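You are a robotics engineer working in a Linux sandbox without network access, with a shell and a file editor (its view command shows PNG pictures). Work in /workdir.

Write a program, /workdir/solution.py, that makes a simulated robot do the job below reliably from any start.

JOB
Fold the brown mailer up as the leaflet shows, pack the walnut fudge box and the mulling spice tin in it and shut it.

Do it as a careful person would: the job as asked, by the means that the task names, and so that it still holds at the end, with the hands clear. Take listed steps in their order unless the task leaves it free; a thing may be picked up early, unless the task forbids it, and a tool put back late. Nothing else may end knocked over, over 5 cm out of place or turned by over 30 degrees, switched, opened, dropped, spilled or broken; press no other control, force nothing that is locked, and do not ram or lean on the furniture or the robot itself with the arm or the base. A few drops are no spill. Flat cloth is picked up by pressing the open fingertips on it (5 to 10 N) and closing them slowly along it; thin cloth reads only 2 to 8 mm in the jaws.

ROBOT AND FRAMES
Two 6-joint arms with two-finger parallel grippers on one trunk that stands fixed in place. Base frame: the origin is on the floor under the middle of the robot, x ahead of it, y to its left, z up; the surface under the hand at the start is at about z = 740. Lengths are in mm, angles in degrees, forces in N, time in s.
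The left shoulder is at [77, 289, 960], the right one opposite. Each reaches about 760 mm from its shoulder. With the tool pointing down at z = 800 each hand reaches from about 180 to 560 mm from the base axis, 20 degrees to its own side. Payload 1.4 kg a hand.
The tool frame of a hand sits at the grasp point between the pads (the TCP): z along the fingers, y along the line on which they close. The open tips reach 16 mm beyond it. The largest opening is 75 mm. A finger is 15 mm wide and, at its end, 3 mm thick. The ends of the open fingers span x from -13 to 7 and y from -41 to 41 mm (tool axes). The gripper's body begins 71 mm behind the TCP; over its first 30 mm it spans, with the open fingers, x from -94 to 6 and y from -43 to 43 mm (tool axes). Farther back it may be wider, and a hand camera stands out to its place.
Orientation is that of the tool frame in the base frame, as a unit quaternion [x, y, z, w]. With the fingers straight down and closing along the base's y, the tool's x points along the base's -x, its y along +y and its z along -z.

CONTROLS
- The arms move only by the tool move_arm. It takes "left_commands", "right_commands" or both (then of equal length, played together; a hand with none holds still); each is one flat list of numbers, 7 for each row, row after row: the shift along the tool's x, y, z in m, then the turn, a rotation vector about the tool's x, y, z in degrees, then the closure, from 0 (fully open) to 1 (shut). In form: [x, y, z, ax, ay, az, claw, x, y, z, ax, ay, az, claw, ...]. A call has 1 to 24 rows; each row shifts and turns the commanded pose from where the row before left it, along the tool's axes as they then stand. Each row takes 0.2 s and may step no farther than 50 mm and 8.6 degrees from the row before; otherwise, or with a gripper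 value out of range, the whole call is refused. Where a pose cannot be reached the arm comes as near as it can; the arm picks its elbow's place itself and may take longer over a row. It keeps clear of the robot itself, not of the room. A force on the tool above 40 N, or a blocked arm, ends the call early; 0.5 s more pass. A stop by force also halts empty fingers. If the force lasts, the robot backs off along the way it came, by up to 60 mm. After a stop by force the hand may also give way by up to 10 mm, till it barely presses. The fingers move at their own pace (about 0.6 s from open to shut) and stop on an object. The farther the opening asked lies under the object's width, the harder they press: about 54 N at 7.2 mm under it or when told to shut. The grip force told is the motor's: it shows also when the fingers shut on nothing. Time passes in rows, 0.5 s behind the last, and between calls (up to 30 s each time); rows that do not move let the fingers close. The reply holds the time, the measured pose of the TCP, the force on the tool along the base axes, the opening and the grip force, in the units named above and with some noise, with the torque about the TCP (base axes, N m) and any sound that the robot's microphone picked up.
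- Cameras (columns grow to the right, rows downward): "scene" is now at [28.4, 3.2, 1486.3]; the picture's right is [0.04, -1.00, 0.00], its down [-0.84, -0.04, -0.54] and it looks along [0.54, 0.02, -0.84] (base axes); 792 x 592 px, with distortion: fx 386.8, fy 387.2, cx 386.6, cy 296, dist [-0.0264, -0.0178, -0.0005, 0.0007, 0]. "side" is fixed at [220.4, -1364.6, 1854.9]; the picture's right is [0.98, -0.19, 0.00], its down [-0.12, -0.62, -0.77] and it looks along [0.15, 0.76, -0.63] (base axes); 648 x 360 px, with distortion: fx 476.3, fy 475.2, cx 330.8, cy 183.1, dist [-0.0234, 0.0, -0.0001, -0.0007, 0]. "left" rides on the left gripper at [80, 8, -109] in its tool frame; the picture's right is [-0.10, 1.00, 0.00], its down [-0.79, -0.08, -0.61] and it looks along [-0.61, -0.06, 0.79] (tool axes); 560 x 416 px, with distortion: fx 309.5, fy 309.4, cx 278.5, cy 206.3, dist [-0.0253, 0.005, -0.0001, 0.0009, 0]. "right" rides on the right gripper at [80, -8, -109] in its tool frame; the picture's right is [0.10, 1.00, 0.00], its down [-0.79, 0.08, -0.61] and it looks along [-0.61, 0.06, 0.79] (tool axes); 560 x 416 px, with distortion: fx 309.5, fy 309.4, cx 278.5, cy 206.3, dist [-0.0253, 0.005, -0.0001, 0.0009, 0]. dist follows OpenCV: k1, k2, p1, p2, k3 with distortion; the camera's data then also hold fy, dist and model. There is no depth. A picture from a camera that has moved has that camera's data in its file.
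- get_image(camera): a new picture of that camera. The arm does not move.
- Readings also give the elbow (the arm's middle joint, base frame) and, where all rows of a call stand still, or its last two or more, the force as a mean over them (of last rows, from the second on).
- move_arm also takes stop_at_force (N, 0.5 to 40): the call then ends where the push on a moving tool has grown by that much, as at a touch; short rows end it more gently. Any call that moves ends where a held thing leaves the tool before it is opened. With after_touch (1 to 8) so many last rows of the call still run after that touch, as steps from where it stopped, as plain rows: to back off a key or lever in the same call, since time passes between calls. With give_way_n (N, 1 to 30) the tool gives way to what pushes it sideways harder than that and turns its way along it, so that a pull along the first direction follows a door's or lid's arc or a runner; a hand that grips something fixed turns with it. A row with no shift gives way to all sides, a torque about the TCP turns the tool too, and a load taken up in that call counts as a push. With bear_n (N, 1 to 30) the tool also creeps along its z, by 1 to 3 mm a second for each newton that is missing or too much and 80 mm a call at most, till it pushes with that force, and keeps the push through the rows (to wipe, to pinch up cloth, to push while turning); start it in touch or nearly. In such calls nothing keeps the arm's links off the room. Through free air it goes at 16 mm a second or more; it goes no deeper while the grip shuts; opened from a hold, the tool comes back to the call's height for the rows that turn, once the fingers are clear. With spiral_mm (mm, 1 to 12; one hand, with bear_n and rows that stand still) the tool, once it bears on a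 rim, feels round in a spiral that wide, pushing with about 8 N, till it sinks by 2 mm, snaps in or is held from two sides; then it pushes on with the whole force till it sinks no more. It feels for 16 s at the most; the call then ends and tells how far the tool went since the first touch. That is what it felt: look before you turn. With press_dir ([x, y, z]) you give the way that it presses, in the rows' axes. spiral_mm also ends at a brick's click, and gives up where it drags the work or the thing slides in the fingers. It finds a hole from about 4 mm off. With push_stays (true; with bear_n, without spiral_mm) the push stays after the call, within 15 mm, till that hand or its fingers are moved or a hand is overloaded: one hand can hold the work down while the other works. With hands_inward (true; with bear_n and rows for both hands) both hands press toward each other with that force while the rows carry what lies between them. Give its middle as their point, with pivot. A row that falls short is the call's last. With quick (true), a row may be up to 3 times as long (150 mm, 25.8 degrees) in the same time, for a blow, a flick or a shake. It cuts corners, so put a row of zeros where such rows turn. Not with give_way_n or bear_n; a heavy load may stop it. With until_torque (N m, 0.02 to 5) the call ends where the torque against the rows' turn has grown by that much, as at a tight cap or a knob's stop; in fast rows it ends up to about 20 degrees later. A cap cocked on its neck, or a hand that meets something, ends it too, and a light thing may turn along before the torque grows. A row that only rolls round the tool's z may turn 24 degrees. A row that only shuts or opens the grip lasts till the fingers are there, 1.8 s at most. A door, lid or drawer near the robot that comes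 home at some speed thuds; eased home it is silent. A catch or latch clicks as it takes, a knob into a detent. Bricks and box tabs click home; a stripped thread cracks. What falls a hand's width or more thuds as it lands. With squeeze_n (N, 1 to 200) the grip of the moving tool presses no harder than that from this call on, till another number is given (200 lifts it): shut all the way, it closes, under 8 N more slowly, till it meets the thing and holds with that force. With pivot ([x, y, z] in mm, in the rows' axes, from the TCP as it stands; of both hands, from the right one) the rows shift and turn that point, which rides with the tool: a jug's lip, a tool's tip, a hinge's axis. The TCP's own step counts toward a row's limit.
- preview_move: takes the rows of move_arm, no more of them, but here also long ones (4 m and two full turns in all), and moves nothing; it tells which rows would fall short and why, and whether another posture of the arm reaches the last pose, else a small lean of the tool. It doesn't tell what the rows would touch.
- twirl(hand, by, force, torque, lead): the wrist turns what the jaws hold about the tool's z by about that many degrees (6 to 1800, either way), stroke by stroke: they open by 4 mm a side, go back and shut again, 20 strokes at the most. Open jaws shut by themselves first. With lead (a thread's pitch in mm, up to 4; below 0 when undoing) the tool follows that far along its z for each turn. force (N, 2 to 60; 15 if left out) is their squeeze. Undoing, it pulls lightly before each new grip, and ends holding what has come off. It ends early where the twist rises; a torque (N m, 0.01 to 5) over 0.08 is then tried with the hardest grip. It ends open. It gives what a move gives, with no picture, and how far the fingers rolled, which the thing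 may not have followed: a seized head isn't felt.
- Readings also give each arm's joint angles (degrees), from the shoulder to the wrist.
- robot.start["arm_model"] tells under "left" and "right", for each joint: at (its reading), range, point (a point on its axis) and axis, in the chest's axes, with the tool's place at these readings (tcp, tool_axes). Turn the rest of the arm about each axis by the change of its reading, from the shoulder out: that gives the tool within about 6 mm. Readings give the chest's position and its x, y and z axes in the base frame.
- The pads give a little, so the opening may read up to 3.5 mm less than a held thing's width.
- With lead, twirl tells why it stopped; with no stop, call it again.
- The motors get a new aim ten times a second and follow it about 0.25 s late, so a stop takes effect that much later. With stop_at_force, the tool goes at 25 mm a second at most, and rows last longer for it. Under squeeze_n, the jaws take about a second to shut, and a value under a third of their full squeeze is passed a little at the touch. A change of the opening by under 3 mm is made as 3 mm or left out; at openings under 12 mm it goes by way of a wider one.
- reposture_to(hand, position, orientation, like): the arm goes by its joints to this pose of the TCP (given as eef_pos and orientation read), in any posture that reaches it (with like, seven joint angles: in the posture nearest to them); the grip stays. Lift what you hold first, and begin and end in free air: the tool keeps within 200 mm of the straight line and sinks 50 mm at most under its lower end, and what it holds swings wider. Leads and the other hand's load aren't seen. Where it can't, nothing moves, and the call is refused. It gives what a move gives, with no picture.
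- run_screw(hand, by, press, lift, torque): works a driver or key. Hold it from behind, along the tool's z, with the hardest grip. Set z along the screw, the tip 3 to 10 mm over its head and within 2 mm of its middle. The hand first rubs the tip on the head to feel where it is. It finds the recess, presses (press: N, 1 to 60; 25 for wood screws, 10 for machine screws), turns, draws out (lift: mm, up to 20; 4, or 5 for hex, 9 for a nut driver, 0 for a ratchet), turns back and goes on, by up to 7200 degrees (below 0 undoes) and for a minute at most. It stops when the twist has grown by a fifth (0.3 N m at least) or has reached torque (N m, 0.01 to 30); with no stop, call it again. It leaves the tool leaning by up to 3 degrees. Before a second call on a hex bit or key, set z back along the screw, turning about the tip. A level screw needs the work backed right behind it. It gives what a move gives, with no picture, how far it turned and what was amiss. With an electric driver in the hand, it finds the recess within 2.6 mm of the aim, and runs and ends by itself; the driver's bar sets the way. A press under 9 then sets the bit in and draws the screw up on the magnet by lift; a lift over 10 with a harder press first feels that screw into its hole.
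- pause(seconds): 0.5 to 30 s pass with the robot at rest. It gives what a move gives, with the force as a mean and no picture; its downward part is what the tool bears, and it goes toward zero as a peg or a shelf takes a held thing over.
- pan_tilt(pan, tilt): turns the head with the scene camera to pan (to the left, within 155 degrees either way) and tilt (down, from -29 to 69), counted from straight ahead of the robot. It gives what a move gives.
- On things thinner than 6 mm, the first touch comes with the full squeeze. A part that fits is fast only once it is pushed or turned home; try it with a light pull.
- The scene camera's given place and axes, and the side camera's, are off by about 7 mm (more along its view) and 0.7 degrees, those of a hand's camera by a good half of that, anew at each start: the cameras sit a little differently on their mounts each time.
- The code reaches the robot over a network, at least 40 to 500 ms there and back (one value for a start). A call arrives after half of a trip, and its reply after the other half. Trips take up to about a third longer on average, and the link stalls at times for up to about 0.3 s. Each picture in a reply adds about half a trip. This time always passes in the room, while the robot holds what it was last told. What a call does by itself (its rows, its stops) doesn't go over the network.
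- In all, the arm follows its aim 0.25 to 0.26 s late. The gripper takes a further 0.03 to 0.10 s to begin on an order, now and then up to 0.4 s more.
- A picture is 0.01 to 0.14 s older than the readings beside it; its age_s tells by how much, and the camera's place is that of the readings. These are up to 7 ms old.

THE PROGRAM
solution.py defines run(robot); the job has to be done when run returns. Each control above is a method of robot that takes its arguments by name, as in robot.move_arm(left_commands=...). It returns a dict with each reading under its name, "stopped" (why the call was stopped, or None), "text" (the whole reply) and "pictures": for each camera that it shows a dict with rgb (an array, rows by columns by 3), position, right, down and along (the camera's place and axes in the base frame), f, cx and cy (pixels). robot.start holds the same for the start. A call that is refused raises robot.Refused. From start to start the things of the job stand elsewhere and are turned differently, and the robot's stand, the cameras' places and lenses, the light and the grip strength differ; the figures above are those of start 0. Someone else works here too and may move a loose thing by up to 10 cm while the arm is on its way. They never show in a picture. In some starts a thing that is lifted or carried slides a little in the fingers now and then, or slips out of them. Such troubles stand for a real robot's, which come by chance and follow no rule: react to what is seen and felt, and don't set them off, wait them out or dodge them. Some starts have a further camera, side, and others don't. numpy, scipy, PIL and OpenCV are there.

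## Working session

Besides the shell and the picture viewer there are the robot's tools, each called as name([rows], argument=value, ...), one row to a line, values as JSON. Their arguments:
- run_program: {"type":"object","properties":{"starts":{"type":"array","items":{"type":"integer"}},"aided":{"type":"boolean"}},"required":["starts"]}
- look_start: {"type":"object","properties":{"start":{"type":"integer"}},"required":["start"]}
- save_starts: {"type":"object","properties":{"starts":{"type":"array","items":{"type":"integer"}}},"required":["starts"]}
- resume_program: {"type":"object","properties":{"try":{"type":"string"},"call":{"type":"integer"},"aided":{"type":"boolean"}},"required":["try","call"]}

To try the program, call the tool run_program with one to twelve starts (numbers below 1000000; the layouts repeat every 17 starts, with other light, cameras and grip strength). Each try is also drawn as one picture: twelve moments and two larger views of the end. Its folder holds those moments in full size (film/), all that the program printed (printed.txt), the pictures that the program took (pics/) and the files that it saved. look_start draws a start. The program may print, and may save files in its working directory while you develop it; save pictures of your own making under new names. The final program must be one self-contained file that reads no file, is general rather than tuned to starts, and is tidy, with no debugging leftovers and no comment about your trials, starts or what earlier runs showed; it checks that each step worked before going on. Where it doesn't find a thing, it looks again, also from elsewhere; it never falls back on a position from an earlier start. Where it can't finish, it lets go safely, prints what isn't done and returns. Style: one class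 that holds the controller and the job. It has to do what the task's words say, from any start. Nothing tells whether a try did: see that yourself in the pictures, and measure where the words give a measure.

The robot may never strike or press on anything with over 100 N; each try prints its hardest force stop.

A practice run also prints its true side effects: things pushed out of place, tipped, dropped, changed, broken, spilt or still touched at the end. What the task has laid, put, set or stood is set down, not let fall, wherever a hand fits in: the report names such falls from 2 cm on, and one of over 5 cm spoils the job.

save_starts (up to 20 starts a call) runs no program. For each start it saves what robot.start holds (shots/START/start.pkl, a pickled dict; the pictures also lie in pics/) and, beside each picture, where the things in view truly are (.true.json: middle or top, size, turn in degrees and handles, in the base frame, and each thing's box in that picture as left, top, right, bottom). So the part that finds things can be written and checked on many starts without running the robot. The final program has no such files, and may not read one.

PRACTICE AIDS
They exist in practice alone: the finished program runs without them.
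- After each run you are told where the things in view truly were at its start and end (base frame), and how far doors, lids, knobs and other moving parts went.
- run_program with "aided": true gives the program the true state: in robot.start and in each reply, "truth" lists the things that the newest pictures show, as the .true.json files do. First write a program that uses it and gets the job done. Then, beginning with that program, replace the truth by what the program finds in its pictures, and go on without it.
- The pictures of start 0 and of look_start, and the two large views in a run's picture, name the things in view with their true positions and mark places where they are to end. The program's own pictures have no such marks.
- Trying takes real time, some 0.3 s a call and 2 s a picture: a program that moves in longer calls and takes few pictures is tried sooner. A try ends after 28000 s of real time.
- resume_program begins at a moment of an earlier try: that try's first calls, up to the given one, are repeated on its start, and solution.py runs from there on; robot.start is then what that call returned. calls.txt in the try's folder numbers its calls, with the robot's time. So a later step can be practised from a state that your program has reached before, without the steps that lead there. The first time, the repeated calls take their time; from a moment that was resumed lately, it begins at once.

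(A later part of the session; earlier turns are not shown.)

```bash
cd /workdir && cat src/0_head.py src/1_arm.py
```

```text
"""Fold a one-piece mailer with two arms, pack two things in it and shut it.

Lengths are in mm and angles in degrees. The mailer's frame has its origin on the table under
the middle of its floor, with u toward the lid, v to the left and z up.
"""
import re
from collections import namedtuple

import cv2
import numpy as np
from scipy.ndimage import gaussian_filter, map_coordinates
from scipy.optimize import least_squares
from scipy.spatial.transform import Rotation

LEFT, RIGHT = 1, -1
NAME = {LEFT: 'left', RIGHT: 'right'}
TABLE = 740.0
CARD = 3.0

# The arms: the joints that move, their stiffness (N m/rad), flex (deg/N m) and play (deg).
JOINTS = [0, 1, 3, 4, 5, 6]
STIFFNESS = np.array([350, 420, 300, 18, 17, 15.])
FLEX = np.array([0, .02, .08, .2, .1, .06])
PLAY = np.array([0, 0, 0, .14, .1, .1])
STRAIGHT = 24.0  # the elbow's angle is kept above this, well short of a stretched arm
OPEN = 75.0
TIP = np.array([0, 0, 16.])
# A finger's cross sections in the tool's frame: z, least x, greatest x, thickness.
FINGER = np.array([(-50, -90, 6, 28), (-35, -50, 6, 18), (-20, -35, 6, 10), (0, -15, 6, 5), (16, -2, 5.5, 2.5)])
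# What is calibrated for each arm, with its spread: joint zeros, the base's shift and tilt,
# the camera's shift and turn on its mount, and a common scale.
SPREAD = np.array([4] * 6 + [15] * 3 + [.3] * 2 + [4, 4, 6] + [.5] * 3 + [.003])
TYPICAL = np.array([0] * 9 + [-.1, -.8] + [0] * 6 + [.005])

# The left half of the flat blank's outline, from the front wall round to the tuck flap.
OUTLINE = [(-110.5, 0), (-112, 5), (-116, 9), (-121.5, 10.5), (-121.5, 95), (-118, 95), (-118, 124),
           (-103.5, 148.3), (-66, 148.3), (-62, 144.5), (-62, 95), (-59.5, 98), (-59.5, 161), (-56, 161),
           (-56, 168), (-54.5, 227), (54.5, 227), (56, 168), (56, 161), (59.5, 161), (59.5, 98), (62, 95),
           (62, 144.5), (66, 148.3), (103.5, 148.3), (118, 124), (118, 95), (121.5, 95), (124, 87),
           (127, 98), (133, 108.5), (143, 120), (156, 131), (172, 140), (212, 140), (228, 87), (236, 87),
           (236, 82), (277, 82), (287, 77), (291.5, 67), (291.5, 0)]

# The panels of the left half as they lie flat: parent, a point of the crease, its axis, corners.
PANELS = {
    'floor': (None, None, None, [(-59, 98), (59, 98)]),
    'front': ('floor', (-59, 0), (0, 1), [(-121.5, 95), (-59, 95)]),
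    'back': ('floor', (59, 0), (0, -1), [(59, 95), (121.5, 95)]),
    'lid': ('back', (122, 0), (0, -1), [(122, 87), (236, 87)]),
    'tuck': ('lid', (236, 0), (0, -1), [(236, 82), (277, 82), (287, 77), (291.5, 67)]),
    'front ear': ('front', (0, 95), (1, 0), [(-118, 95), (-118, 124), (-103.5, 148.3), (-62, 148.3), (-62, 95)]),
    'back ear': ('back', (0, 95), (1, 0), [(62, 95), (62, 148.3), (103.5, 148.3), (118, 124), (118, 95)]),
    'outer': ('floor', (0, 98.2), (1, 0), [(-59.5, 98), (-59.5, 161), (59.5, 161), (59.5, 98)]),
    'top': ('outer', (0, 161.3), (1, 0), [(-56, 161.3), (-56, 168.6), (56, 168.6), (56, 161.3)]),
    'inner': ('top', (0, 168.6), (1, 0), [(-56, 168.6), (-54.5, 227), (54.5, 227), (56, 168.6)]),
    'wing': ('lid', (0, 87), (1, 0), [(124, 87), (127, 98), (133, 108.5), (143, 120), (156, 131), (172, 140),
                                      (212, 140), (228, 87)]),
}
WHOLE = ('floor', 'front', 'back', 'lid', 'tuck')

# The things to pack, each with the hand that is nearer to it: name, length, width, height.
Thing = namedtuple('Thing', 'name length width height')
THINGS = {LEFT: Thing('walnut fudge box', 110, 52, 20), RIGHT: Thing('mulling spice tin', 85, 50, 18)}

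# A waypoint of a hand: its true pose, the jaws' opening, and the force that it is to bear.
Key = namedtuple('Key', 'pose width force', defaults=(None, (0, 0, 0)))


class Stuck(Exception):
    """A step that cannot be done or did not work."""


def unit(v):
    return np.asarray(v, float) / np.linalg.norm(v)


def turn(vector):
    """The rotation matrix of a rotation vector given in degrees."""
    return cv2.Rodrigues(np.radians(np.asarray(vector, float)))[0]


def turn_of(matrix):
    """The rotation vector, in degrees, of a rotation matrix."""
    if np.trace(matrix) < 2.99:
        return np.degrees(cv2.Rodrigues(np.ascontiguousarray(matrix))[0].ravel())
    return np.degrees((matrix - matrix.T)[[2, 0, 1], [1, 2, 0]] / 2)


def rx(angle):
    return turn([angle, 0, 0])


def ry(angle):
    return turn([0, angle, 0])


def rz(angle):
    return turn([0, 0, angle])


def pose(point, axes=np.eye(3)):
    matrix = np.eye(4)
    matrix[:3, :3], matrix[:3, 3] = axes, point
    return matrix


def inverse(matrix):
    return pose(-matrix[:3, :3].T @ matrix[:3, 3], matrix[:3, :3].T)


def place(matrix, points):
    return np.asarray(points, float) @ matrix[:3, :3].T + matrix[:3, 3]


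def twist(six):
    """The pose of a shift and a rotation vector."""
    return pose(six[:3], turn(six[3:]))


def twist_of(matrix):
    return np.r_[matrix[:3, 3], turn_of(matrix[:3, :3])]


def nearest_rotation(matrix):
    u, _, vt = np.linalg.svd(matrix)
    return u @ vt


def wrench(force, lever=(0, 0, 0)):
    """A force (N) with its moment (N mm) about the middle of the fingertips."""
    return np.asarray(force, float) if len(force) == 6 else np.r_[force, np.cross(lever, force)]


def raised(matrix, height):
    return pose([0, 0, height]) @ matrix


def panel_frames(folds):
    """For each (panel, side) the pose that takes its flat corners to where the folds put them."""
    frames = {('floor', 0): np.eye(4)}
    for name, (parent, point, axis, _) in list(PANELS.items())[1:]:
        for side in (0,) if name in WHOLE else (LEFT, RIGHT):
            crease = np.array([point[0], point[1] * side, CARD / 2])
            spin = turn(np.array([axis[0] * side, axis[1], 0]) * folds.get((name, side), 0))
            frames[name, side] = frames[parent, 0 if parent in WHOLE else side] @ pose(crease - spin @ crease, spin)
    return frames


def panel_corners(name, side):
    corners = np.array(PANELS[name][3], float)
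    return corners * [1, side] if side else np.vstack([corners, corners[::-1] * [1, -1]])


def finger_surface(width):
    """Points on both fingers, in the tool's frame."""
    z = np.arange(-40., 16.5)
    low, high, thick = (np.interp(z, FINGER[:, 0], FINGER[:, k]) for k in (1, 2, 3))
    return np.vstack([np.c_[low + share * (high - low), side * (width / 2 + out * thick), z]
                      for share in (0, .5, 1) for out in (0, 1) for side in (1, -1)])


def within(corners, points):
    """Which points lie inside a convex polygon."""
    edges, offsets = np.roll(corners, -1, 0) - corners, points[:, None, :2] - corners
    sides = edges[:, 0] * offsets[..., 1] - edges[:, 1] * offsets[..., 0]
    return (sides >= 0).all(1) | (sides <= 0).all(1)


DOWN = np.diag([-1., 1, -1])


class MailerJob:
    """The controller of the two arms and the job that they do."""

    def __init__(self, robot):
        self.robot = robot
        self.reply = robot.start
        self.model, self.mount, self.error = {}, {}, {}
        self.command, self.key, self.joints, self.trim = {}, {}, {}, {}
        chest = np.array([0, 0, robot.start['chest position'][2]])
        for hand, name in NAME.items():
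            arm = robot.start['arm_model'][name]
            self.model[hand] = dict(
                at=np.array(arm['at'], float)[JOINTS], range=np.array(arm['range'], float)[JOINTS],
                point=np.array(arm['point'], float)[JOINTS] + chest,
                axis=[unit(arm['axis'][j]) for j in JOINTS],
                tool=pose(arm['tcp'] + chest, nearest_rotation(np.array(arm['tool_axes']).T)))
            self.mount[hand] = inverse(self.reading(hand)) @ self.given_pose(robot.start['pictures'][name])
            self.error[hand] = TYPICAL.copy()
            self.rebase(hand)
        self.scene_fix = np.eye(4)
        self.box = None

    # ---------------------------------------------------------------- kinematics

    def chain(self, hand, q):
        """The tool's pose as the motors would read it, with the joints' places and axes."""
        arm, matrix, points, axes = self.model[hand], np.eye(4), [], []
        for point, axis, angle in zip(arm['point'], arm['axis'], q - arm['at']):
            points.append(place(matrix, point))
            axes.append(matrix[:3, :3] @ axis)
            spin = turn(axis * angle)
            matrix = matrix @ pose(point - spin @ point, spin)
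        return matrix @ arm['tool'], np.array(points), np.array(axes)

    def torques(self, hand, q, force):
        """The joints' torques (N m) from the arm's weight and from a force on the fingertips."""
        tool, points, axes = self.chain(hand, q)
        middles = [*(points[1:4] + points[2:5]) / 2, points[5], place(tool, [-35, 0, -95])]
        weights = -9.81 * np.array([0, 1.2, 1., .45, .35, .75])
        beyond = np.cumsum(weights[::-1])[::-1]
        moments = np.cumsum((np.vstack([points[0], middles]) * weights[:, None])[::-1], 0)[::-1]
        levers = moments - points * beyond[:, None]
        weight = axes[:, 0] * levers[:, 1] - axes[:, 1] * levers[:, 0]
        load = wrench(force)
        return weight / 1000, (np.cross(axes, place(tool, TIP) - points) @ load[:3] + axes @ load[3:]) / 1000

    def sag(self, hand, q, force=(0, 0, 0)):
        """How far the links lie from the motors' angles under their load."""
        torque = sum(self.torques(hand, q, force))
        return FLEX * torque + PLAY * np.tanh(torque / .05)

    def base(self, hand, error):
        shoulder = self.model[hand]['point'][1] * [0, 0, 1]
        return pose(shoulder + error[6:9], turn([*error[9:11], 0])) @ pose(-shoulder)

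    def true_pose(self, hand, q, force=(0, 0, 0)):
        error = self.error[hand]
        return self.base(hand, error) @ self.chain(hand, q + error[:6] + self.sag(hand, q, force))[0]

    def solve(self, hand, goal, q):
        """The joint angles near q at which the motors read the goal, and how far they miss it."""
        weight, limits = np.array([1, 1, 1, 3.5, 3.5, 3.5]), self.model[hand]['range']
        for _ in range(60):
            tool, points, axes = self.chain(hand, q)
            miss = np.r_[goal[:3, 3] - tool[:3, 3], turn_of(goal[:3, :3] @ tool[:3, :3].T)] * weight
            if np.linalg.norm(miss) < .03:
                break
            jacobian = np.vstack([np.radians(np.cross(axes, tool[:3, 3] - points)).T, axes.T]) * weight[:, None]
            step = np.linalg.solve(jacobian.T @ jacobian + .008 * np.eye(6), jacobian.T @ miss)
            q = np.clip(q + step * min(1, 20 / np.abs(step).max()), limits[:, 0] - 12, limits[:, 1] + 12)
        return q, np.linalg.norm(miss)

    def motors_for(self, hand, goal, q=None, force=(0, 0, 0)):
        """The motor angles that truly bring the tool to the goal, and their least room to a limit."""
        error, limits = self.error[hand], self.model[hand]['range']
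        q = np.array([20, 30, 90, 50, 90, 0.]) if q is None else q
        links, miss = self.solve(hand, inverse(self.base(hand, error)) @ goal, q + error[:6])
        q = links - error[:6]
        q = q - self.sag(hand, q, force)
        room = min((q - limits[:, 0]).min(), (limits[:, 1] - q).min(), q[2] - STRAIGHT)
        return q, room if miss < .5 else -99

    def reaches(self, hand, goals, room):
        return all(self.motors_for(hand, goal)[1] > room for goal in goals)

    def reading(self, hand):
        name = NAME[hand]
        return pose(self.reply[name + '_eef_pos'], Rotation.from_quat(self.reply[name + '_orientation']).as_matrix())

    def motors(self, hand):
        return self.solve(hand, self.reading(hand), np.array(self.reply[NAME[hand] + '_joint angles'])[JOINTS])[0]

    def where(self, hand):
        """Where the tool truly is."""
        return self.true_pose(hand, self.motors(hand), self.key[hand].force)

    def felt(self, hand):
        return np.array(self.reply[NAME[hand] + '_ft_force'])

    def opening(self, hand):
        return self.reply[NAME[hand] + '_width']

    # ---------------------------------------------------------------- motion

    def rebase(self, hand):
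        """Go on from where the hand has got to."""
        self.command[hand], self.joints[hand], self.trim[hand] = self.reading(hand), self.motors(hand), np.zeros(6)
        width = self.key[hand].width if hand in self.key else self.opening(hand)
        self.key[hand] = Key(self.true_pose(hand, self.joints[hand]), width)

    def play(self, rows, **options):
        """Send each hand through its rows, each a waypoint with the motor angles that reach it.

        Card that slips from between the jaws does not end the move, but is noted in self.slipped."""
        count, done, self.slipped = max(map(len, rows.values())), 0, False
        while done < count:
            commands = {}
            for hand, path in rows.items():
                numbers = []
                for key, q in (path + path[-1:] * count)[done:min(done + 24, count)]:
                    give = np.degrees(self.torques(hand, q, key.force)[1] / STIFFNESS)
                    limits = self.model[hand]['range']
                    aim = self.chain(hand, np.clip(q - give + self.trim[hand], limits[:, 0] + .3, limits[:, 1] - .3))[0]
                    step = twist_of(inverse(self.command[hand]) @ aim)
                    step /= max(1, np.linalg.norm(step[:3]) / 49, np.linalg.norm(step[3:]) / 8.4)
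                    numbers += [*step[:3] / 1000, *step[3:], np.clip(1 - key.width / OPEN, 0, 1)]
                    self.command[hand], self.key[hand], self.joints[hand] = self.command[hand] @ twist(step), key, q
                commands[NAME[hand] + '_commands'] = [float(number) for number in numbers]
            self.reply = self.robot.move_arm(**commands, **options)
            text = self.reply['text']
            if 'left the tool' in text:
                self.slipped, done = True, done + int(re.search(r'in row (\d+)', text)[1])
                count = max(count, done + 3)
                rows = {hand: rows.get(hand, [(self.key[hand], self.joints[hand])]) for hand in NAME}
                self.command = {hand: self.reading(hand) for hand in NAME}
            elif self.reply['stopped'] or 'out of reach' in text:
                for hand in NAME if self.reply['stopped'] else rows:
                    self.rebase(hand)
                raise Stuck(f"a move was cut short ({self.reply['stopped'] or 'out of reach'})")
            else:
                done += 24

    def rows(self, hand, keys, step, by_joints):
        """Cut the way through the waypoints into rows of about the given length."""
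        path, last, q = [], self.key[hand], self.joints[hand]
        for key in keys if isinstance(keys, list) else [keys]:
            key = key if isinstance(key, Key) else Key(key)
            key = key._replace(width=last.width if key.width is None else key.width, force=wrench(key.force))
            start, end = q, self.motors_for(hand, key.pose, q, key.force)[0]
            ends = place(last.pose, TIP), place(key.pose, TIP)
            spin = turn_of(last.pose[:3, :3].T @ key.pose[:3, :3])
            needs = [np.linalg.norm(ends[1] - ends[0]) / step, np.linalg.norm(spin) / min(6, step * .7),
                     np.abs(end - start).max() / 5 * by_joints, np.linalg.norm((key.force - wrench(last.force))[:3]) / 8, 1]
            for share in np.linspace(0, 1, int(np.ceil(max(needs) - 1e-6)) + 1)[1:]:
                force = (1 - share) * wrench(last.force) + share * key.force
                if by_joints:
                    q = start + share * (end - start)
                    goal = self.true_pose(hand, q)
                else:
                    axes = last.pose[:3, :3] @ turn(spin * share)
                    goal = pose(ends[0] + share * (ends[1] - ends[0]) - axes @ TIP, axes)
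                q, room = self.motors_for(hand, goal, q, force)
                if room < 0:
                    raise Stuck(f'the {NAME[hand]} hand cannot reach {np.round(goal[:3, 3])} {np.round(q)}')
                path.append((Key(goal, last.width + share * (key.width - last.width), force), q))
            last = key
        return path

    def move(self, ways, step=8, by_joints=False, **options):
        """Move the hands through their waypoints, in straight lines unless by_joints is set."""
        self.play({hand: self.rows(hand, keys, step, by_joints) for hand, keys in ways.items()}, **options)

    def travel(self, ways):
        for hand in ways:
            self.trim[hand] = np.zeros(6)
        self.move(ways, 35, by_joints=True)

    def hold(self, hands, rows=2, width=None, **options):
        """Stand still for some rows, with the jaws going to the given opening."""
        keys = {hand: self.key[hand] if width is None else self.key[hand]._replace(width=width) for hand in hands}
        self.play({hand: [(key, self.joints[hand])] * rows for hand, key in keys.items()}, **options)

    def settle(self, hands):
        """Make up for what the joints trail their command by."""
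        for hand in hands:
            self.trim[hand] = np.clip(self.trim[hand] + self.joints[hand] - self.motors(hand), -3, 3)
        self.hold(hands, 1)

    def park(self, hands=(LEFT, RIGHT), width=None):
        self.travel({hand: Key(pose([280, 430 * hand, 960], DOWN), width) for hand in hands})

    def spot(self, side, point, axes=DOWN, tip=TIP):
        """The tool's pose with its tip at a point of the mailer, given for the left side."""
        mirror = np.diag([1., side, 1])
        axes = mirror @ axes @ mirror
        return self.box @ pose(mirror @ point - axes @ (mirror @ tip), axes)

    def against(self, side, panel, folds, point, axes, away, gap=0., force=0., width=0.):
        """The waypoint at which the fingers, drawn from a point in the direction away, just touch a panel's outside.

        The panel, the folds, the point and the directions are given for the left side."""
        key = (panel, 0 if panel in WHOLE else LEFT)
        frame = panel_frames({(name, 0 if name in WHOLE else LEFT): angle for name, angle in folds.items()})[key]
        surface = place(inverse(frame) @ pose(point - axes @ TIP, axes), finger_surface(width))
        way, shift = frame[:3, :3].T @ unit(away), 60.
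        while shift > -60:
            moved = surface + way * shift
            if (moved[within(panel_corners(*key), moved), 2] > 0).any():
                break
            shift -= .25 if shift < 20 else 1
        goal = self.spot(side, point + unit(away) * (shift + gap), axes)
        return Key(goal, width, self.box[:3, :3] @ (unit(away) * [1, side, 1]) * force)
```

```bash
cd /workdir && cat src/5_fold.py src/6_sides.py dev/e23.py dev/harness.py dev/mk.sh
```

```text
    # ---------------------------------------------------------------- folding

    def pinch(self, hand, end, roll, width, pin=47, ask=None, lift=-.5, force=22.5, lean=30, v=118):
        """The waypoint with one fingertip pressed down inside a wall's crease, and the other beyond that wall.

        The end is 1 for the back wall and -1 for the front wall; the hand rolls about the pressed tip."""
        tip = np.array([5, -end * (width / 2 + 1.2), 16])
        goal = self.spot(hand, [pin * end, v, CARD + lift], ry(-end * roll) @ rx(-lean) @ rz(-90) @ DOWN, tip)
        lever = goal[:3, :3] @ (tip * [1, hand, 0]) * (1 if roll > -2 else .55)
        return Key(goal, width if ask is None else ask, wrench([0, 0, force], lever))

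    def grips(self, hand):
        return self.reply[NAME[hand] + '_grasp_force'] > 3.5

    def lift_wall(self, end):
        """Pinch a wall's edge off the table and roll it up, stroke by stroke, till both hands hold it there."""
        def both(*keys):
            return {hand: [self.pinch(hand, end, *numbers, v=118 if end > 0 else 84, **options)
                           for *numbers, options in keys] for hand in NAME}

        free, top = dict(force=0), 48 if end > 0 else 40
        self.travel(both((-3, OPEN, dict(free, lift=70)), (-3, OPEN, dict(free, lift=8))))
        self.settle(NAME)
        for _ in range(6):
            self.move(both((-3, OPEN, dict(free, lift=0)), (-4, OPEN, {})), 4)
            closing = [(-4 + k / 3, max(ask, 68), dict(ask=ask)) for k, ask in enumerate((71, 67, 63, 59.5))]
            self.move(both(*closing, (16, 66, 48, dict(ask=53, force=21)), (28, 62, 53, dict(ask=48, force=14))),
                      8, squeeze_n=8)
            self.dbg('up')
            if all(self.grips(hand) and self.opening(hand) > 50 for hand in NAME):
                self.move(both((top, 57, 58, dict(ask=48, force=12, lean=38))), 8, squeeze_n=20)
                self.dbg('top')
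                if all(self.grips(hand) and self.opening(hand) > 45 for hand in NAME):
                    return
            self.move(both((16, 62, 52, dict(ask=50, force=10)), (14, OPEN, 50, dict(free, lift=0)),
                           (10, OPEN, 48, dict(free, lift=5)), (-3, OPEN, dict(free, lift=5))), 9, squeeze_n=8)
        raise Stuck('a wall does not come off the table')

    def raise_wall(self, end):
        """Bend the back or front wall well past upright by its ears, so that it stays standing when let go."""
        def key(hand, roll, width, **options):
            return self.pinch(hand, end, roll, width, **{**dict(pin=52, lean=45, force=14), **options})

        self.lift_wall(end)
        for hand in NAME:
            loose = self.key[hand]._replace(width=OPEN, force=(0, 0, 6))
            self.move({hand: [loose, loose, key(hand, 25, 70, force=0, lift=3), key(hand, 5, 66, force=0, lift=2),
                              key(hand, 2, 62), key(hand, 1, 50), key(hand, 0, 42)]}, 9, squeeze_n=20)
            self.dbg('regrip')
        roll, width = (50, 11) if end > 0 else (45, 8)
        self.move({hand: [key(hand, 8, 28), key(hand, roll, width, lift=-1.5)] for hand in NAME}, 7)
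        self.dbg('over')

        def release(hands):
            self.move({hand: [key(hand, 44, 30), key(hand, 42, 50), key(hand, 40, 66, force=0, lift=0),
                              key(hand, 40, 66, force=0, lift=6)] for hand in hands}, 2.5 if LEFT in hands else 6)
            self.dbg('loose')
            self.move({hand: key(hand, 40, 66, force=0, lift=20, v=190) for hand in hands}, 20)

        if end > 0:
            self.robot.pause(seconds=9)
            release(NAME)
        else:
            release([RIGHT])
            self.crease_front(RIGHT)
            release([LEFT])

    def crease_front(self, hand):
        """Press the bent front wall down as far as its ears allow, so that it stays all but upright."""
        def key(angle, gap=0., force=0.):
            point = np.array([-59, 35, CARD / 2]) + ry(angle) @ [-50, 0, 0]
            touch = self.against(hand, 'front', dict(front=angle), point, rx(-20) @ rz(-90) @ DOWN,
                                 ry(angle) @ [0, 0, -1], gap)
            return touch._replace(force=self.box[:3, :3] @ [-min(force, 6), 0, force])

        self.travel({hand: [Key(raised(self.key[hand].pose, 50), 0), raised(key(110, 5).pose, 50)]})
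        self.move({hand: [key(110, 5), key(120, 1), key(130, 0, 3), key(137, 0, 8), key(144, 0, 24)]}, 8)
        self.dbg('press')
        self.robot.pause(seconds=9)
        self.dbg('dwelt')
        self.move({hand: [key(137, 0, 6), key(128, 1), key(118, 4)]}, 4)
        self.move({hand: raised(key(100, 12).pose, 70)}, 20)
        self.dbg('off')

    def clamp_key(self, hand, wall, width=0., back=0., force=0., tilt=np.eye(4)):
        """The waypoint with the front wall between the jaws, standing at the given angle."""
        axes = ry(wall - 90) @ rx(-35) @ rz(-90) @ DOWN
        point = [-59, 45, CARD / 2] + ry(wall - 90) @ [0, 0, 22 + back]
        return Key(tilt @ self.spot(hand, point, axes), width, (0, 0, force))

    def steady(self, hand, goal=None):
        """Take the front wall in the jaws, and hold the mailer down by it."""
        wall = self.folds['front', 0]
        self.travel({hand: [self.clamp_key(hand, wall, 45, 110), self.clamp_key(hand, wall, 45, 55)]})
        self.move({hand: self.clamp_key(hand, wall, 45)}, 15)
        self.settle([hand])
        self.move({hand: [self.clamp_key(hand, wall, 25, .3), self.clamp_key(hand, wall, 10)]}, squeeze_n=30)
        self.hold([hand], 2, 0)
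        if goal is not None:
            start, self.box = self.clamp_key(hand, wall).pose, goal
            self.move({hand: [raised(start, 2), raised(self.clamp_key(hand, wall).pose, 2)]}, 12)
            self.settle([hand])
        self.move({hand: self.clamp_key(hand, wall, force=10)})

    def let_go(self, hand):
        wall = self.folds['front', 0]
        self.move({hand: self.clamp_key(hand, wall)})
        self.hold([hand], 2, 35)
        clear = self.clamp_key(hand, wall, 35, 70).pose
        self.move({hand: [clear, pose([0, 130 * hand, 30]) @ clear]}, 25)

    def ear_key(self, hand, wall, angle, gap=0., push=0.):
        """The waypoint with the shut fingers against an ear's outside, low down and near its end."""
        end, folds = (1 if wall == 'back' else -1), {wall: self.folds[wall, 0], wall + ' ear': angle}
        frame = panel_frames({(wall, 0): folds[wall], (wall + ' ear', LEFT): angle})[wall + ' ear', LEFT]
        low, high = place(frame, [(end * 59, 134, 0), (end * 119, 134, 0)])
        point = low + (high - low) * max(.2, (20 - low[2]) / (high - low)[2])
        swing = np.interp(angle, [0, 140], [15, 35] if end > 0 else [12, 15])
        axes = rz(swing) @ rx(-52) @ rz(30 - swing if end > 0 else np.interp(angle, [0, 90], [-15, 5])) @ DOWN
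        return self.against(hand, wall + ' ear', folds, point, axes, -frame[:3, 2], gap, push * (1 + angle / 75))

    def fold_ear(self, hand, wall):
        """Sweep an ear round well past square, so that it stays in."""
        start = self.ear_key(hand, wall, self.folds.get((wall + ' ear', hand), 0), 10)
        outside = start._replace(pose=self.box @ pose([0, 45 * hand, 25]) @ inverse(self.box) @ start.pose)
        self.travel({hand: [outside._replace(pose=raised(outside.pose, 60)), outside]})
        self.move({hand: [start] + [self.ear_key(hand, wall, angle, push=1) for angle in range(10, 151, 10)]}, 11)
        self.dbg('ear', [hand])
        self.robot.pause(seconds=2)
        loose = [self.ear_key(hand, wall, angle, (150 - angle) / 10) for angle in range(135, 59, -15)]
        self.move({hand: loose + [self.box @ pose([0, 50 * hand, 45]) @ inverse(self.box) @ loose[-1].pose]}, 18)
        self.folds[wall + ' ear', hand] = 78
        self.dbg('loose', [hand])

    def under_key(self, hand, angle, radius, gap=0., push=0.):
        """The waypoint with the shut fingers against the outside of the side panels, standing straight at the angle."""
        point = np.array([-10, 98.2, CARD / 2]) + rx(angle) @ [0, radius, 0]
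        return self.against(hand, 'inner', dict(outer=angle), point, ry(-15) @ rx(-48) @ DOWN, rx(angle) @ [0, 0, -1],
                            gap, push)

    def fork_key(self, hand, u, v, z, lean, pitch, width, force=(0, 0, 0)):
        """The waypoint with the inner fingertip at a point, and the other finger outside the side wall."""
        goal = self.spot(hand, [u, v, z], rx(-lean) @ ry(-pitch) @ DOWN, [3, -width / 2, 16])
        return Key(goal, width, self.box[:3, :3] @ (np.array(force) * [1, hand, 1]))

    def raise_side(self, hand):
        """Tip the mailer to get the fingers under a side's panels, and stand those upright."""
        axes, held = ry(-15) @ rx(-48) @ DOWN, self.key[-hand]
        edge = self.box @ pose([0, -227 * hand, 0])
        tilt = edge @ pose([0, 0, 1], rx(4.5 * hand)) @ inverse(edge)
        self.travel({hand: [Key(self.spot(hand, [-10, 250, 80], axes), 0), self.spot(hand, [-10, 245, 20], axes)]})
        self.move({-hand: [held.pose, tilt @ held.pose], hand: self.spot(hand, [-10, 240, 11], axes)}, 5)
        self.settle([hand])
        self.dbg('tilt')
        self.move({hand: self.spot(hand, [-10, 210, 9], axes)}, 10)
        self.move({-hand: [held.pose, held]}, 5)
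        self.dbg('under')
        stages = (20, 108), (35, 108), (50, 104), (65, 95), (80, 88), (88, 85)
        self.move({hand: [self.under_key(hand, angle, radius, push=1.5) for angle, radius in stages]}, 12)
        self.dbg('side', [hand])

    def bend_side(self, hand):
        """Bend the inner wall over with one finger, while the other keeps the outer wall upright."""
        stages = ((-5, 88, 97, 48, 20, 25), (0, 68.5, 98, 48, 28, 47), (0, 58, 84, 45, 32, 59),
                  (0, 55, 71, 38, 35, 57), (0, 56, 60, 32, 35, 53))
        self.move({hand: [self.fork_key(hand, *stage) for stage in stages]}, 7, squeeze_n=200)
        self.dbg('bent', [hand])

    def lock_side(self, hand):
        """Roll the inner wall down, squeeze its tabs to their slots, and press them home with the gripper's body."""
        def straddle(z, width, force=0):
            return Key(self.spot(hand, [25, 94.5, z], ry(-48) @ DOWN), width, (0, 0, force))

        stages = (5, 59, 50, 25, 38, 45), (15, 71, 33, 12, 42, 30), (25, 81, 24, 4, 46, 20)
        self.move({hand: [self.fork_key(hand, *stage) for stage in stages]}, 6)
        self.dbg('fork', [hand])
        self.move({hand: straddle(21, 14)}, 3)
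        self.hold([hand], 5, 0)
        self.dbg('shut', [hand])
        self.hold([hand], 2, 13)
        self.move({hand: [straddle(16, 13), straddle(13.5, 13, 16)]}, 2)
        self.dbg('pressed', [hand])
        self.move({hand: [straddle(18, 13), straddle(22, 28)]}, 5)
        self.move({hand: straddle(85, 28)}, 15)
        self.dbg('off', [hand])

    def ear_clamp(self, hand, wall, width=0., back=0., force=0.):
        """The waypoint with a back ear between the jaws, with the back wall at the given angle."""
        axes = ry(48 - min(wall, 90)) @ DOWN
        point = np.array([59, 95, CARD / 2]) + ry(-wall) @ [20, 0, 34] - axes[:, 2] * back
        return Key(self.spot(hand, point, axes, TIP + [2, 0, 0]), width, (0, 0, force))

    def prop_back(self, hand):
        """Take a back ear in the jaws, and hold the back wall upright by it."""
        wall = self.folds['back', 0]
        self.travel({hand: [self.ear_clamp(hand, wall, 35, 90), self.ear_clamp(hand, wall, 35, 50)]})
        self.move({hand: self.ear_clamp(hand, wall, 35)}, 15)
        self.settle([hand])
        self.hold([hand], 3, 0)
        self.dbg('clamped', [hand])
        self.move({hand: [self.ear_clamp(hand, angle, force=force)
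                          for angle, force in zip(np.linspace(wall, 96, 5)[1:], (5, 9, 12, 13))]}, 3)
        self.dbg('propped', [hand])

    def unprop(self, hand):
        self.move({hand: self.ear_clamp(hand, 90)})
        self.hold([hand], 2, 30)
        self.move({hand: raised(self.key[hand].pose, 80)}, 20)
        self.folds['back', 0] = 88
def run(robot):
    j=Dev(robot,STATE); h=RIGHT; j.folds['back',0]=60
    j.steady(-h); j.raise_side(h); j.bend_side(h); j.let_go(-h); j.dbg('let go',[h]); j.prop_back(-h); j.lock_side(h); j.unprop(-h); j.park([-h]); j.angles('free'); j.box=j.true_box(); j.mark('side1')
    h=LEFT; j.steady(-h,pose([400,0,TABLE])); j.raise_side(h); j.bend_side(h); j.lock_side(h); j.let_go(-h); j.park(); j.look(); j.angles('free'); j.box=j.true_box(); j.mark('side2'); j.dump()


# ======================================================================== DEV
import pickle, base64, time, zlib
np.set_printoptions(precision=1, suppress=True, linewidth=170)
class Spy:
    def __init__(s, robot, n=0):
        s.t=0; s.r=robot; s.start=robot.start; s.n=n; s.truth={}; s.seen=[]; s.Refused=robot.Refused; s.note(robot.start)
    def note(s,r):
        for t in r.get('truth') or []: s.truth[t['name'].replace('brown mailer ','')]=t
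        s.seen=[t['name'].replace('brown mailer ','') for t in r.get('truth') or []]; s.t=r.get('time_s',getattr(s,'t',0))
    def __getattr__(s,name):
        def call(**kw):
            r=getattr(s.r,name)(**kw); s.n+=1; s.note(r)
            odd=[l for l in r['text'].split('\n') if l and not any(l.startswith(x) for x in ('time_s','left_','right_','chest','head','left joints','right joints'))]
            if odd and name!='get_image': print('  [%d]'%s.n,' | '.join(odd)[:300])
            return r
        return call
class Dev(MailerJob):
    def __init__(s, robot, state=None):
        s.pics=[]
        if state is None: MailerJob.__init__(s, Spy(robot))
        else:
            d=pickle.loads(zlib.decompress(base64.b64decode(state))); s.robot=Spy(robot,d.pop('_n')); s.robot.truth={**d.pop('_truth'),**s.robot.truth}; s.things={}; s.__dict__.update(d); s.key={h:Key(*k) for h,k in s.key.items()}; s.reply=robot.start
    def mark(s,name):
        s.hold([LEFT],1)
        d={k:v for k,v in s.__dict__.items() if k not in('robot','reply','pics') and not k.startswith('dbg')}; d['key']={h:tuple(k) for h,k in s.key.items()}; d['_n']=s.robot.n; d['_truth']=s.robot.truth
        open(f'state_{name}.txt','w').write(base64.b64encode(zlib.compress(pickle.dumps(d))).decode()); print(f'== {name}: call {s.robot.n} t={s.robot.t} cpu={time.process_time():.0f}')
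    def look(s,hand=None):
        p=MailerJob.look(s,hand); s.pics.append({**{k:v for k,v in p.items() if k!='smooth'},'n':s.robot.n,'hand':hand,'box':s.box,'truth':dict(s.robot.truth),'seen':s.robot.seen,'tools':{h:(s.where(h),s.opening(h)) for h in NAME},'q':{h:s.motors(h) for h in NAME}}); return p
    def dump(s): pickle.dump(s.pics,open('pics.pkl','wb'))
    def show(s,h,tag=''):
        W=inverse(s.box)@s.where(h); K=inverse(s.box)@s.key[h].pose
        print(f'{s.robot.n} {tag} {NAME[h][0]} tip',place(W,TIP),'err',place(W,TIP)-place(K,TIP),'rot',turn_of(W[:3,:3]@K[:3,:3].T),'F',s.felt(h),'w',s.opening(h),'g',s.reply[NAME[h]+'_grasp_force'])
    def angles(s,tag=''):
        ab=lambda n:''.join(w[0] for w in n.split()) if ' ' in n else n
        m=s.robot.truth.get('brown mailer')
        if 'back wall' not in s.robot.seen:
            w=[place(inverse(s.true_box()),s.robot.truth[n]['centre']) for n in ('left back ear','right back ear','left lid wing','right lid wing') if n in s.robot.seen]
            tag+=' (bw~%s)'%[round(np.degrees(np.arctan2(p[2]-1.5,p[0]-59))) for p in w]
        print(f'{s.robot.n} {tag} box',m['centre'],m['yaw'],m['tilt'],' '.join(f"{ab(n)}={t['now']:.0f}" for n,t in sorted(s.robot.truth.items()) if 'now' in t and n in s.robot.seen and abs(t['now'])>=.5))
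    def true_box(s):
        m=s.robot.truth['brown mailer']; return pose([m['centre'][0],m['centre'][1],TABLE],rz(m['yaw']+90))
    def true_things(s):
        for h,t in THINGS.items():
            m=s.robot.truth[t.name]; s.things[h]=pose([*m['centre'][:2],TABLE],rz(m['yaw']))
    def items(s,tag=''): print(tag,[(s.robot.truth[t.name]['centre'],s.robot.truth[t.name]['yaw'],s.robot.truth[t.name]['tilt']) for t in THINGS.values()])
    def dbg(s,tag,hands=(LEFT,RIGHT)):
        s.angles(tag); B=inverse(s.true_box())
        print('    ',' '.join(f"{NAME[h][0]} "+'/'.join(str(np.round(place(B@s.where(h),[5,k*(s.opening(h)/2+1.2),16]),1).tolist()) for k in ((1,-1) if s.opening(h)>8 else (0,)))+f" F{s.felt(h).round().astype(int).tolist()} w{s.opening(h):.0f} g{s.reply[NAME[h]+'_grasp_force']:.0f}" for h in hands).replace(', ',','))
#!/bin/bash
# usage: mk.sh experiment.py [state file]
cd /workdir; cat src/[0-8]*.py dev/harness.py > solution.py
if [ -n "$2" ]; then echo "STATE='$(cat $2)'" >> solution.py; else echo "STATE=None" >> solution.py; fi
cat $1 >> solution.py; cat src/[0-8]*.py dev/harness.py > dev/job.py; python3 -c "import ast;ast.parse(open('solution.py').read())"
```

```bash
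cd /workdir && for r in 042 043 044 045; do echo "=== $r"; grep -v '^  \[' runs/${r}_start9/printed.txt | tail -32 | cut -c1-200; done; cat dev/e21.py
```

```text
=== 042
     r [-33.4,-174.4,65.2] F[1,0,-2] w0 g0
173 free box [399.0, 0.0, 741.0] -90.0 0 bw=59 fw=84 lbe=86 lfe=88 llw=-6 lwt=1 rbe=89 rfe=84
== ears: call 174 t=397.5 cpu=2
179 clamped box [399.0, -1.0, 742.0] -90.0 0 bw=59 fw=84 lbe=89 lfe=88 llw=-6 lwt=1 rbe=89 rfe=84
     l [41.4,95.7,33.3] F[0,0,1] w2 g36
180 propped box [400.0, -1.0, 742.0] -89.0 0 bw=81 fw=84 lbe=89 lfe=88 llw=-6 lwt=1 rbe=89 rfe=84
     l [34.2,94.0,23.8] F[-7,0,21] w2 g36
== prop: call 181 t=412.7 cpu=2
184 tilt box [403.0, -4.0, 747.0] -84.0 2 bw=78 fw=84 lbe=83 lfe=88 llw=-6 low=2 lwt=1 riw=0 row=-0 rwt=0
     l [34.1,99.5,27.4] F[2,-1,0] w2 g37 r [-42.7,-232.8,8.9] F[0,1,0] w0 g0
186 under box [411.0, 13.0, 742.0] -86.0 0 bw=82 fw=84 lbe=91 lfe=88 llw=-6 low=1 lwt=1 riw=1 row=3 rwt=1
     l [31.6,89.6,23.7] F[0,3,10] w2 g37 r [-42.3,-228.3,2.2] F[-1,-9,5] w0 g0
187 side box [410.0, 15.0, 741.0] -87.0 0 bw=82 lbe=92 lfe=88 llw=-6 low=1 lwt=1 rbe=89 rfe=87 riw=4 row=75 rwt=5
     r [-32.1,-119.2,84.0] F[1,-1,0] w0 g0
== up: call 188 t=426.4 cpu=2
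189 fork box [409.0, 15.0, 742.0] -88.0 0 bw=82 lbe=92 lfe=88 llw=-6 low=1 lwt=1 rbe=89 rfe=88 riw=4 rlw=-11 row=84 rwt=5
     r [-26.0,-104.3,93.1]/[-18.1,-123.2,75.0] F[3,-1,-1] w25 g0
190 fork box [403.0, 17.0, 741.0] -91.0 0 bw=83 lbe=95 lfe=88 llw=-6 low=0 lwt=1 rbe=91 rfe=91 riw=8 rlw=-11 row=90 rwt=10
     r [-14.2,-88.8,93.2]/[1.7,-122.0,60.6] F[-3,-3,3] w47 g0
191 fork box [384.0, 32.0, 741.0] -103.0 0 bw=83 lbe=106 lfe=88 llw=-6 lwt=1 rbe=106 rfe=106 riw=9 rlw=-12 row=92 rwt=14
     r [22.7,-89.4,81.1]/[50.4,-127.7,42.2] F[-2,-6,4] w59 g0
192 fork box [384.0, 32.0, 741.0] -103.0 0 bw=83 lbe=106 lfe=88 llw=-6 lwt=1 rbe=106 rfe=107 riw=9 rlw=-13 row=92 rwt=46
     r [23.5,-81.9,74.9]/[49.2,-122.1,41.4] F[-3,-4,7] w56 g0
195 fork box [386.0, 28.0, 742.0] -100.0 0 bw=83 lbe=103 lfe=88 llw=-6 lwt=1 rbe=89 rfe=89 riw=33 rlw=-12 row=89 rwt=81
     r [24.9,-75.6,59.0]/[40.7,-114.0,39.5] F[0,1,7] w44 g1
197 fork box [391.0, 13.0, 741.0] -94.0 0 bw=84 lbe=96 lfe=88 llw=-6 low=0 lwt=1 rbe=89 rfe=89 riw=83 rlw=-4 row=89 rwt=83
     r [3.9,-81.2,31.9]/[10.1,-113.1,25.6] F[5,4,1] w31 g2
198 fork box [391.0, 10.0, 741.0] -94.0 0 bw=84 lbe=95 lfe=88 llw=-6 low=0 lwt=1 rbe=89 rfe=89 riw=87 rlw=-4 row=89 rwt=81
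     r [1.9,-84.1,26.8]/[4.7,-104.0,25.1] F[-2,1,10] w18 g20
200 shut box [391.0, 10.0, 741.0] -94.0 0 bw=84 lbe=95 lfe=88 llw=-6 low=0 lwt=1 rbe=90 rfe=90 riw=94 rlw=-4 row=90 rwt=76
     l [30.7,88.7,22.7] F[0,0,10] w2 g30 r [1.8,-84.6,26.4]/[3.6,-103.1,25.4] F[-1,0,14] w16 g28
== rolled: call 204 t=444.7 cpu=2
=== 043
205 full box [392.0, 8.0, 741.0] -93.0 0 bw=84 lbe=94 lfe=88 llw=-6 low=0 lwt=1 rbe=90 rfe=90 riw=109 rlw=-4 row=90 rwt=71
     r [3.7,-91.3,26.2]/[4.2,-102.9,25.8] F[0,6,13] w9 g59
206 later box [392.0, 8.0, 741.0] -93.0 0 bw=84 lbe=94 lfe=88 llw=-6 low=0 lwt=1 rbe=90 rfe=90 riw=109 rlw=-4 row=90 rwt=71
     r [3.7,-91.3,26.2]/[4.2,-102.9,25.8] F[0,6,13] w9 g59
207 open box [392.0, 8.0, 741.0] -93.0 0 bw=84 lbe=94 lfe=88 llw=-6 lwt=1 rbe=90 rfe=90 riw=108 row=90 rwt=73
     r [-4.8,-89.6,19.8]/[-2.0,-122.2,20.3] F[1,1,0] w30 g1
210 shut box [393.0, 4.0, 742.0] -93.0 0 bw=84 fw=84 lbe=93 lfe=88 llw=-6 lwt=1 rbe=90 rfe=90 riw=105 row=90 rwt=76
     r [-9.2,-89.4,7.5]/[-9.4,-100.4,7.9] F[-1,0,0] w9 g59
211 open box [393.0, 4.0, 742.0] -93.0 0 bw=84 fw=84 lbe=92 lfe=88 llw=-6 lwt=1 rbe=90 rfe=90 riw=104 row=90 rwt=75
     r [-13.3,-83.8,6.1]/[-13.7,-113.6,7.4] F[0,1,-1] w28 g0
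214 shut box [392.0, 5.0, 742.0] -93.0 0 bw=84 fw=83 lbe=93 lfe=88 llw=-6 lwt=1 rbe=90 rfe=90 riw=105 row=90 rwt=75
     r [-34.3,-87.8,9.9]/[-34.5,-98.8,10.1] F[0,-1,1] w9 g58
215 open box [392.0, 5.0, 742.0] -93.0 0 bw=84 fw=83 lbe=93 lfe=88 llw=-6 lwt=1 rbe=90 rfe=90 riw=105 row=90 rwt=75
     r [-32.6,-76.9,10.5]/[-33.0,-106.8,11.0] F[-1,0,0] w28 g0
218 shut box [394.0, 5.0, 742.0] -92.0 0 bw=84 lbe=92 lfe=88 llw=-6 lwt=1 rbe=90 rfe=90 riw=105 row=90 rwt=75
     r [7.8,-88.8,9.8]/[7.6,-99.8,10.1] F[0,-1,1] w9 g59
219 open box [394.0, 5.0, 742.0] -92.0 0 bw=84 lbe=92 lfe=88 llw=-6 lwt=1 rbe=90 rfe=90 riw=105 row=90 rwt=75
     r [7.8,-78.8,9.5]/[7.1,-108.7,10.1] F[2,1,0] w28 g0
221 off box [394.0, 5.0, 742.0] -92.0 0 bw=84 lbe=92 lfe=88 llw=-6 lwt=1 rbe=90 rfe=90 riw=105 rlw=-4 row=90 rwt=75
     r [11.4,-69.4,89.3]/[10.6,-99.2,89.8] F[3,1,-1] w28 g0
=== 044
left_mean force: [-1.62, 0.61, 11.83]
left_moment: [-0.03, -0.33, 0.04]
left_width: 2.3
left_grasp_force: 30.5
left_joint angles: [38.1, 28.1, 0.0, 131.4, -19.7, 115.2, 28.2]
left_elbow: [174.1, 211.1, 1192.9]
right_eef_pos: [388.4, -82.4, 786.0]
right_orientation: [0.014, 0.971, 0.024, 0.236]
right_ft_force: [-0.1, 6.2, 12.8]
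right_mean force: [-0.55, 3.71, 12.48]
right_moment: [-0.62, 0.25, -0.76]
right_width: 9.2
right_grasp_force: 59.2
right_joint angles: [35.7, 28.0, 0.0, 118.7, 9.3, 103.6, 34.4]
right_elbow: [177.2, -215.9, 1192.9]
right joints allow a turn about the tool's z of: [90.0, -60.0]
chest position: [-0.4, 0.2, 960.0]
chest axes: [[1.0, 0.0, 0.0004], [0.0, 1.0, -0.0002], [-0.0004, 0.0002, 1.0]]
head pan, tilt: [-2.3, 60.5] ['stopped', 'text', 'time_s', 'left_eef_pos', 'left_orientation', 'left_ft_force', 'left_mean force', 'left_moment', 'left_width', 'left_grasp_force', 'left_joint angles',
207 open box [396.0, 2.0, 742.0] -91.0 0 bw=84 lbe=91 lfe=88 llw=-6 low=1 lwt=1 rfe=84 riw=61 rlw=-4 row=51 rwt=46
208 prop box [396.0, 2.0, 742.0] -91.0 1 bw=88 lbe=86 lfe=88 llw=-6 low=1 lwt=1 rfe=84 riw=61 rlw=-4 row=51 rwt=46
     l [28.1,95.5,20.2] F[2,-2,12] w2 g30 r [-17.8,-86.0,85.0]/[-15.8,-118.5,86.8] F[-1,0,-1] w30 g0
211 press box [396.0, 2.0, 741.0] -91.0 0 bw=88 lbe=86 lfe=87 llw=-6 low=1 lwt=1 rfe=84 riw=68 rlw=-4 row=49 rwt=50
     r [-19.2,-101.4,66.2] F[1,2,12] w0 g46
212 press box [396.0, 2.0, 741.0] -91.0 0 bw=88 lbe=86 lfe=87 llw=-6 low=1 lwt=1 rfe=85 riw=69 rlw=-4 row=50 rwt=49
     r [-18.5,-101.8,66.0] F[2,2,20] w0 g45
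213 press box [396.0, 2.0, 741.0] -91.0 0 bw=88 lbe=86 lfe=87 llw=-6 low=1 lwt=1 rfe=85 riw=71 rlw=-4 row=50 rwt=47
     r [-20.4,-102.3,64.1] F[2,1,28] w0 g45
214 off box [396.0, 2.0, 742.0] -91.0 0 bw=88 lbe=86 lfe=87 llw=-6 low=1 lwt=1 rfe=84 riw=61 rlw=-4 row=50 rwt=46
     r [-18.5,-99.7,87.7] F[0,0,-2] w0 g45
219 free (bw~[116, 73, 75]) box [396.0, 0.0, 741.0] -90.0 0 lbe=86 lfe=87 llw=-6 low=1 lwt=1 rfe=84 riw=61 rlw=-4 row=50 rwt=46
== side1: call 220 t=471.0 cpu=0
=== 045
205 full box [392.0, 8.0, 741.0] -93.0 0 bw=84 lbe=94 lfe=88 llw=-6 low=0 lwt=1 rfe=90 riw=109 rlw=-4 row=90 rwt=71
     r [3.7,-91.3,26.2]/[4.2,-102.9,25.8] F[0,6,13] w9 g59
206 prop box [391.0, 8.0, 741.0] -93.0 0 bw=85 lbe=89 lfe=88 llw=-6 low=0 lwt=1 rfe=90 riw=108 rlw=-4 row=90 rwt=72
     l [31.1,93.5,21.8] F[-2,-1,16] w2 g30 r [4.9,-91.5,26.1]/[5.4,-103.1,25.7] F[-1,4,13] w9 g59
209 pitched box [398.0, 2.0, 742.0] -89.0 0 bw=86 fw=84 lbe=84 lfe=88 llw=-6 lwt=1 rfe=90 riw=104 row=90 rwt=76
     r [6.5,-89.9,15.6]/[5.6,-105.4,16.2] F[-1,1,0] w13 g0
210 shut box [398.0, 2.0, 742.0] -89.0 0 bw=86 fw=84 lbe=84 lfe=88 llw=-6 lwt=1 rfe=90 riw=105 row=90 rwt=76
     r [5.7,-90.5,15.3]/[5.1,-101.9,15.8] F[-4,-1,4] w9 g59
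211 eased box [398.0, 2.0, 742.0] -89.0 0 bw=86 fw=84 lbe=84 lfe=88 llw=-6 lwt=1 rfe=90 riw=105 row=90 rwt=76
     r [6.5,-90.1,15.0]/[5.6,-105.6,15.7] F[-1,1,1] w13 g1
212 press box [399.0, 2.0, 741.0] -89.0 0 bw=86 fw=84 lbe=84 lfe=88 llw=-6 lwt=1 rfe=90 riw=100 row=90 rwt=80
     r [5.8,-90.3,13.5]/[4.9,-105.9,14.2] F[-6,-1,11] w13 g1
213 press box [399.0, 2.0, 741.0] -88.0 0 bw=88 fw=88 lbe=84 lfe=88 llw=-6 lwt=1 rfe=90 riw=90 row=90 rwt=90
     r [6.4,-90.4,12.5]/[5.1,-105.9,13.2] F[-7,0,18] w13 g1
214 press box [400.0, 2.0, 741.0] -88.0 0 bw=88 fw=88 lbe=83 lfe=87 llw=-6 lwt=1 rfe=90 riw=88 row=90 rwt=92
     r [7.7,-91.0,12.3]/[6.5,-106.6,13.1] F[-12,0,26] w13 g2
215 press box [400.0, 2.0, 741.0] -88.0 0 bw=88 fw=88 lbe=83 lfe=87 llw=-6 lwt=1 rfe=90 riw=88 row=90 rwt=92
     r [7.2,-91.9,8.8]/[6.0,-107.5,9.7] F[-15,0,35] w13 g2
Traceback (most recent call last):
  File "solution.py", line 851, in run
    j.move({h:P(z,13,f)},3); j.dbg('press',[h])
    ~~~~~~^^^^^^^^^^^^^^^^^
  File "solution.py", line 341, in move
    self.play({hand: self.rows(hand, keys, step, by_joints) for hand, keys in ways.items()}, **options)
    ~~~~~~~~~^^^^^^^^^^^^^^^^^^^^^^^^^^^^^^^^^^^^^^^^^^^^^^^^^^^^^^^^^^^^^^^^^^^^^^^^^^^^^^^^^^^^^^^^^^
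  File "solution.py", line 309, in play
    raise Stuck(f"a move was cut short ({self.reply['stopped'] or 'out of reach'})")
<run_path>.Stuck: a move was cut short (stopped in row 2 (right hand): the force on the tool passed its limit at 41 N (the readings are from after the stop); the commanded pose is now the measured one
def run(robot):
    j=Dev(robot,STATE); j.raise_wall(-1); j.park([LEFT]); j.angles('parked'); j.box=j.true_box(); j.mark('walls')
    j.folds={('front',0):87,('back',0):66}
    for h in (LEFT,RIGHT):
        j.steady(-h,pose([400,0,TABLE]) if h==LEFT else None); j.dbg('steady',[-h])
        for wall in ('back','front'): j.fold_ear(h,wall)
        j.park([h]); j.let_go(-h); j.angles('free'); j.box=j.true_box()
    j.mark('ears'); h=RIGHT; j.folds['back',0]=63
    j.prop_back(-h); j.mark('prop')
    j.raise_side(h); j.mark('up'); j.roll_side(h); j.look(); j.look(-h); j.look(h); j.mark('rolled'); j.dump()
```

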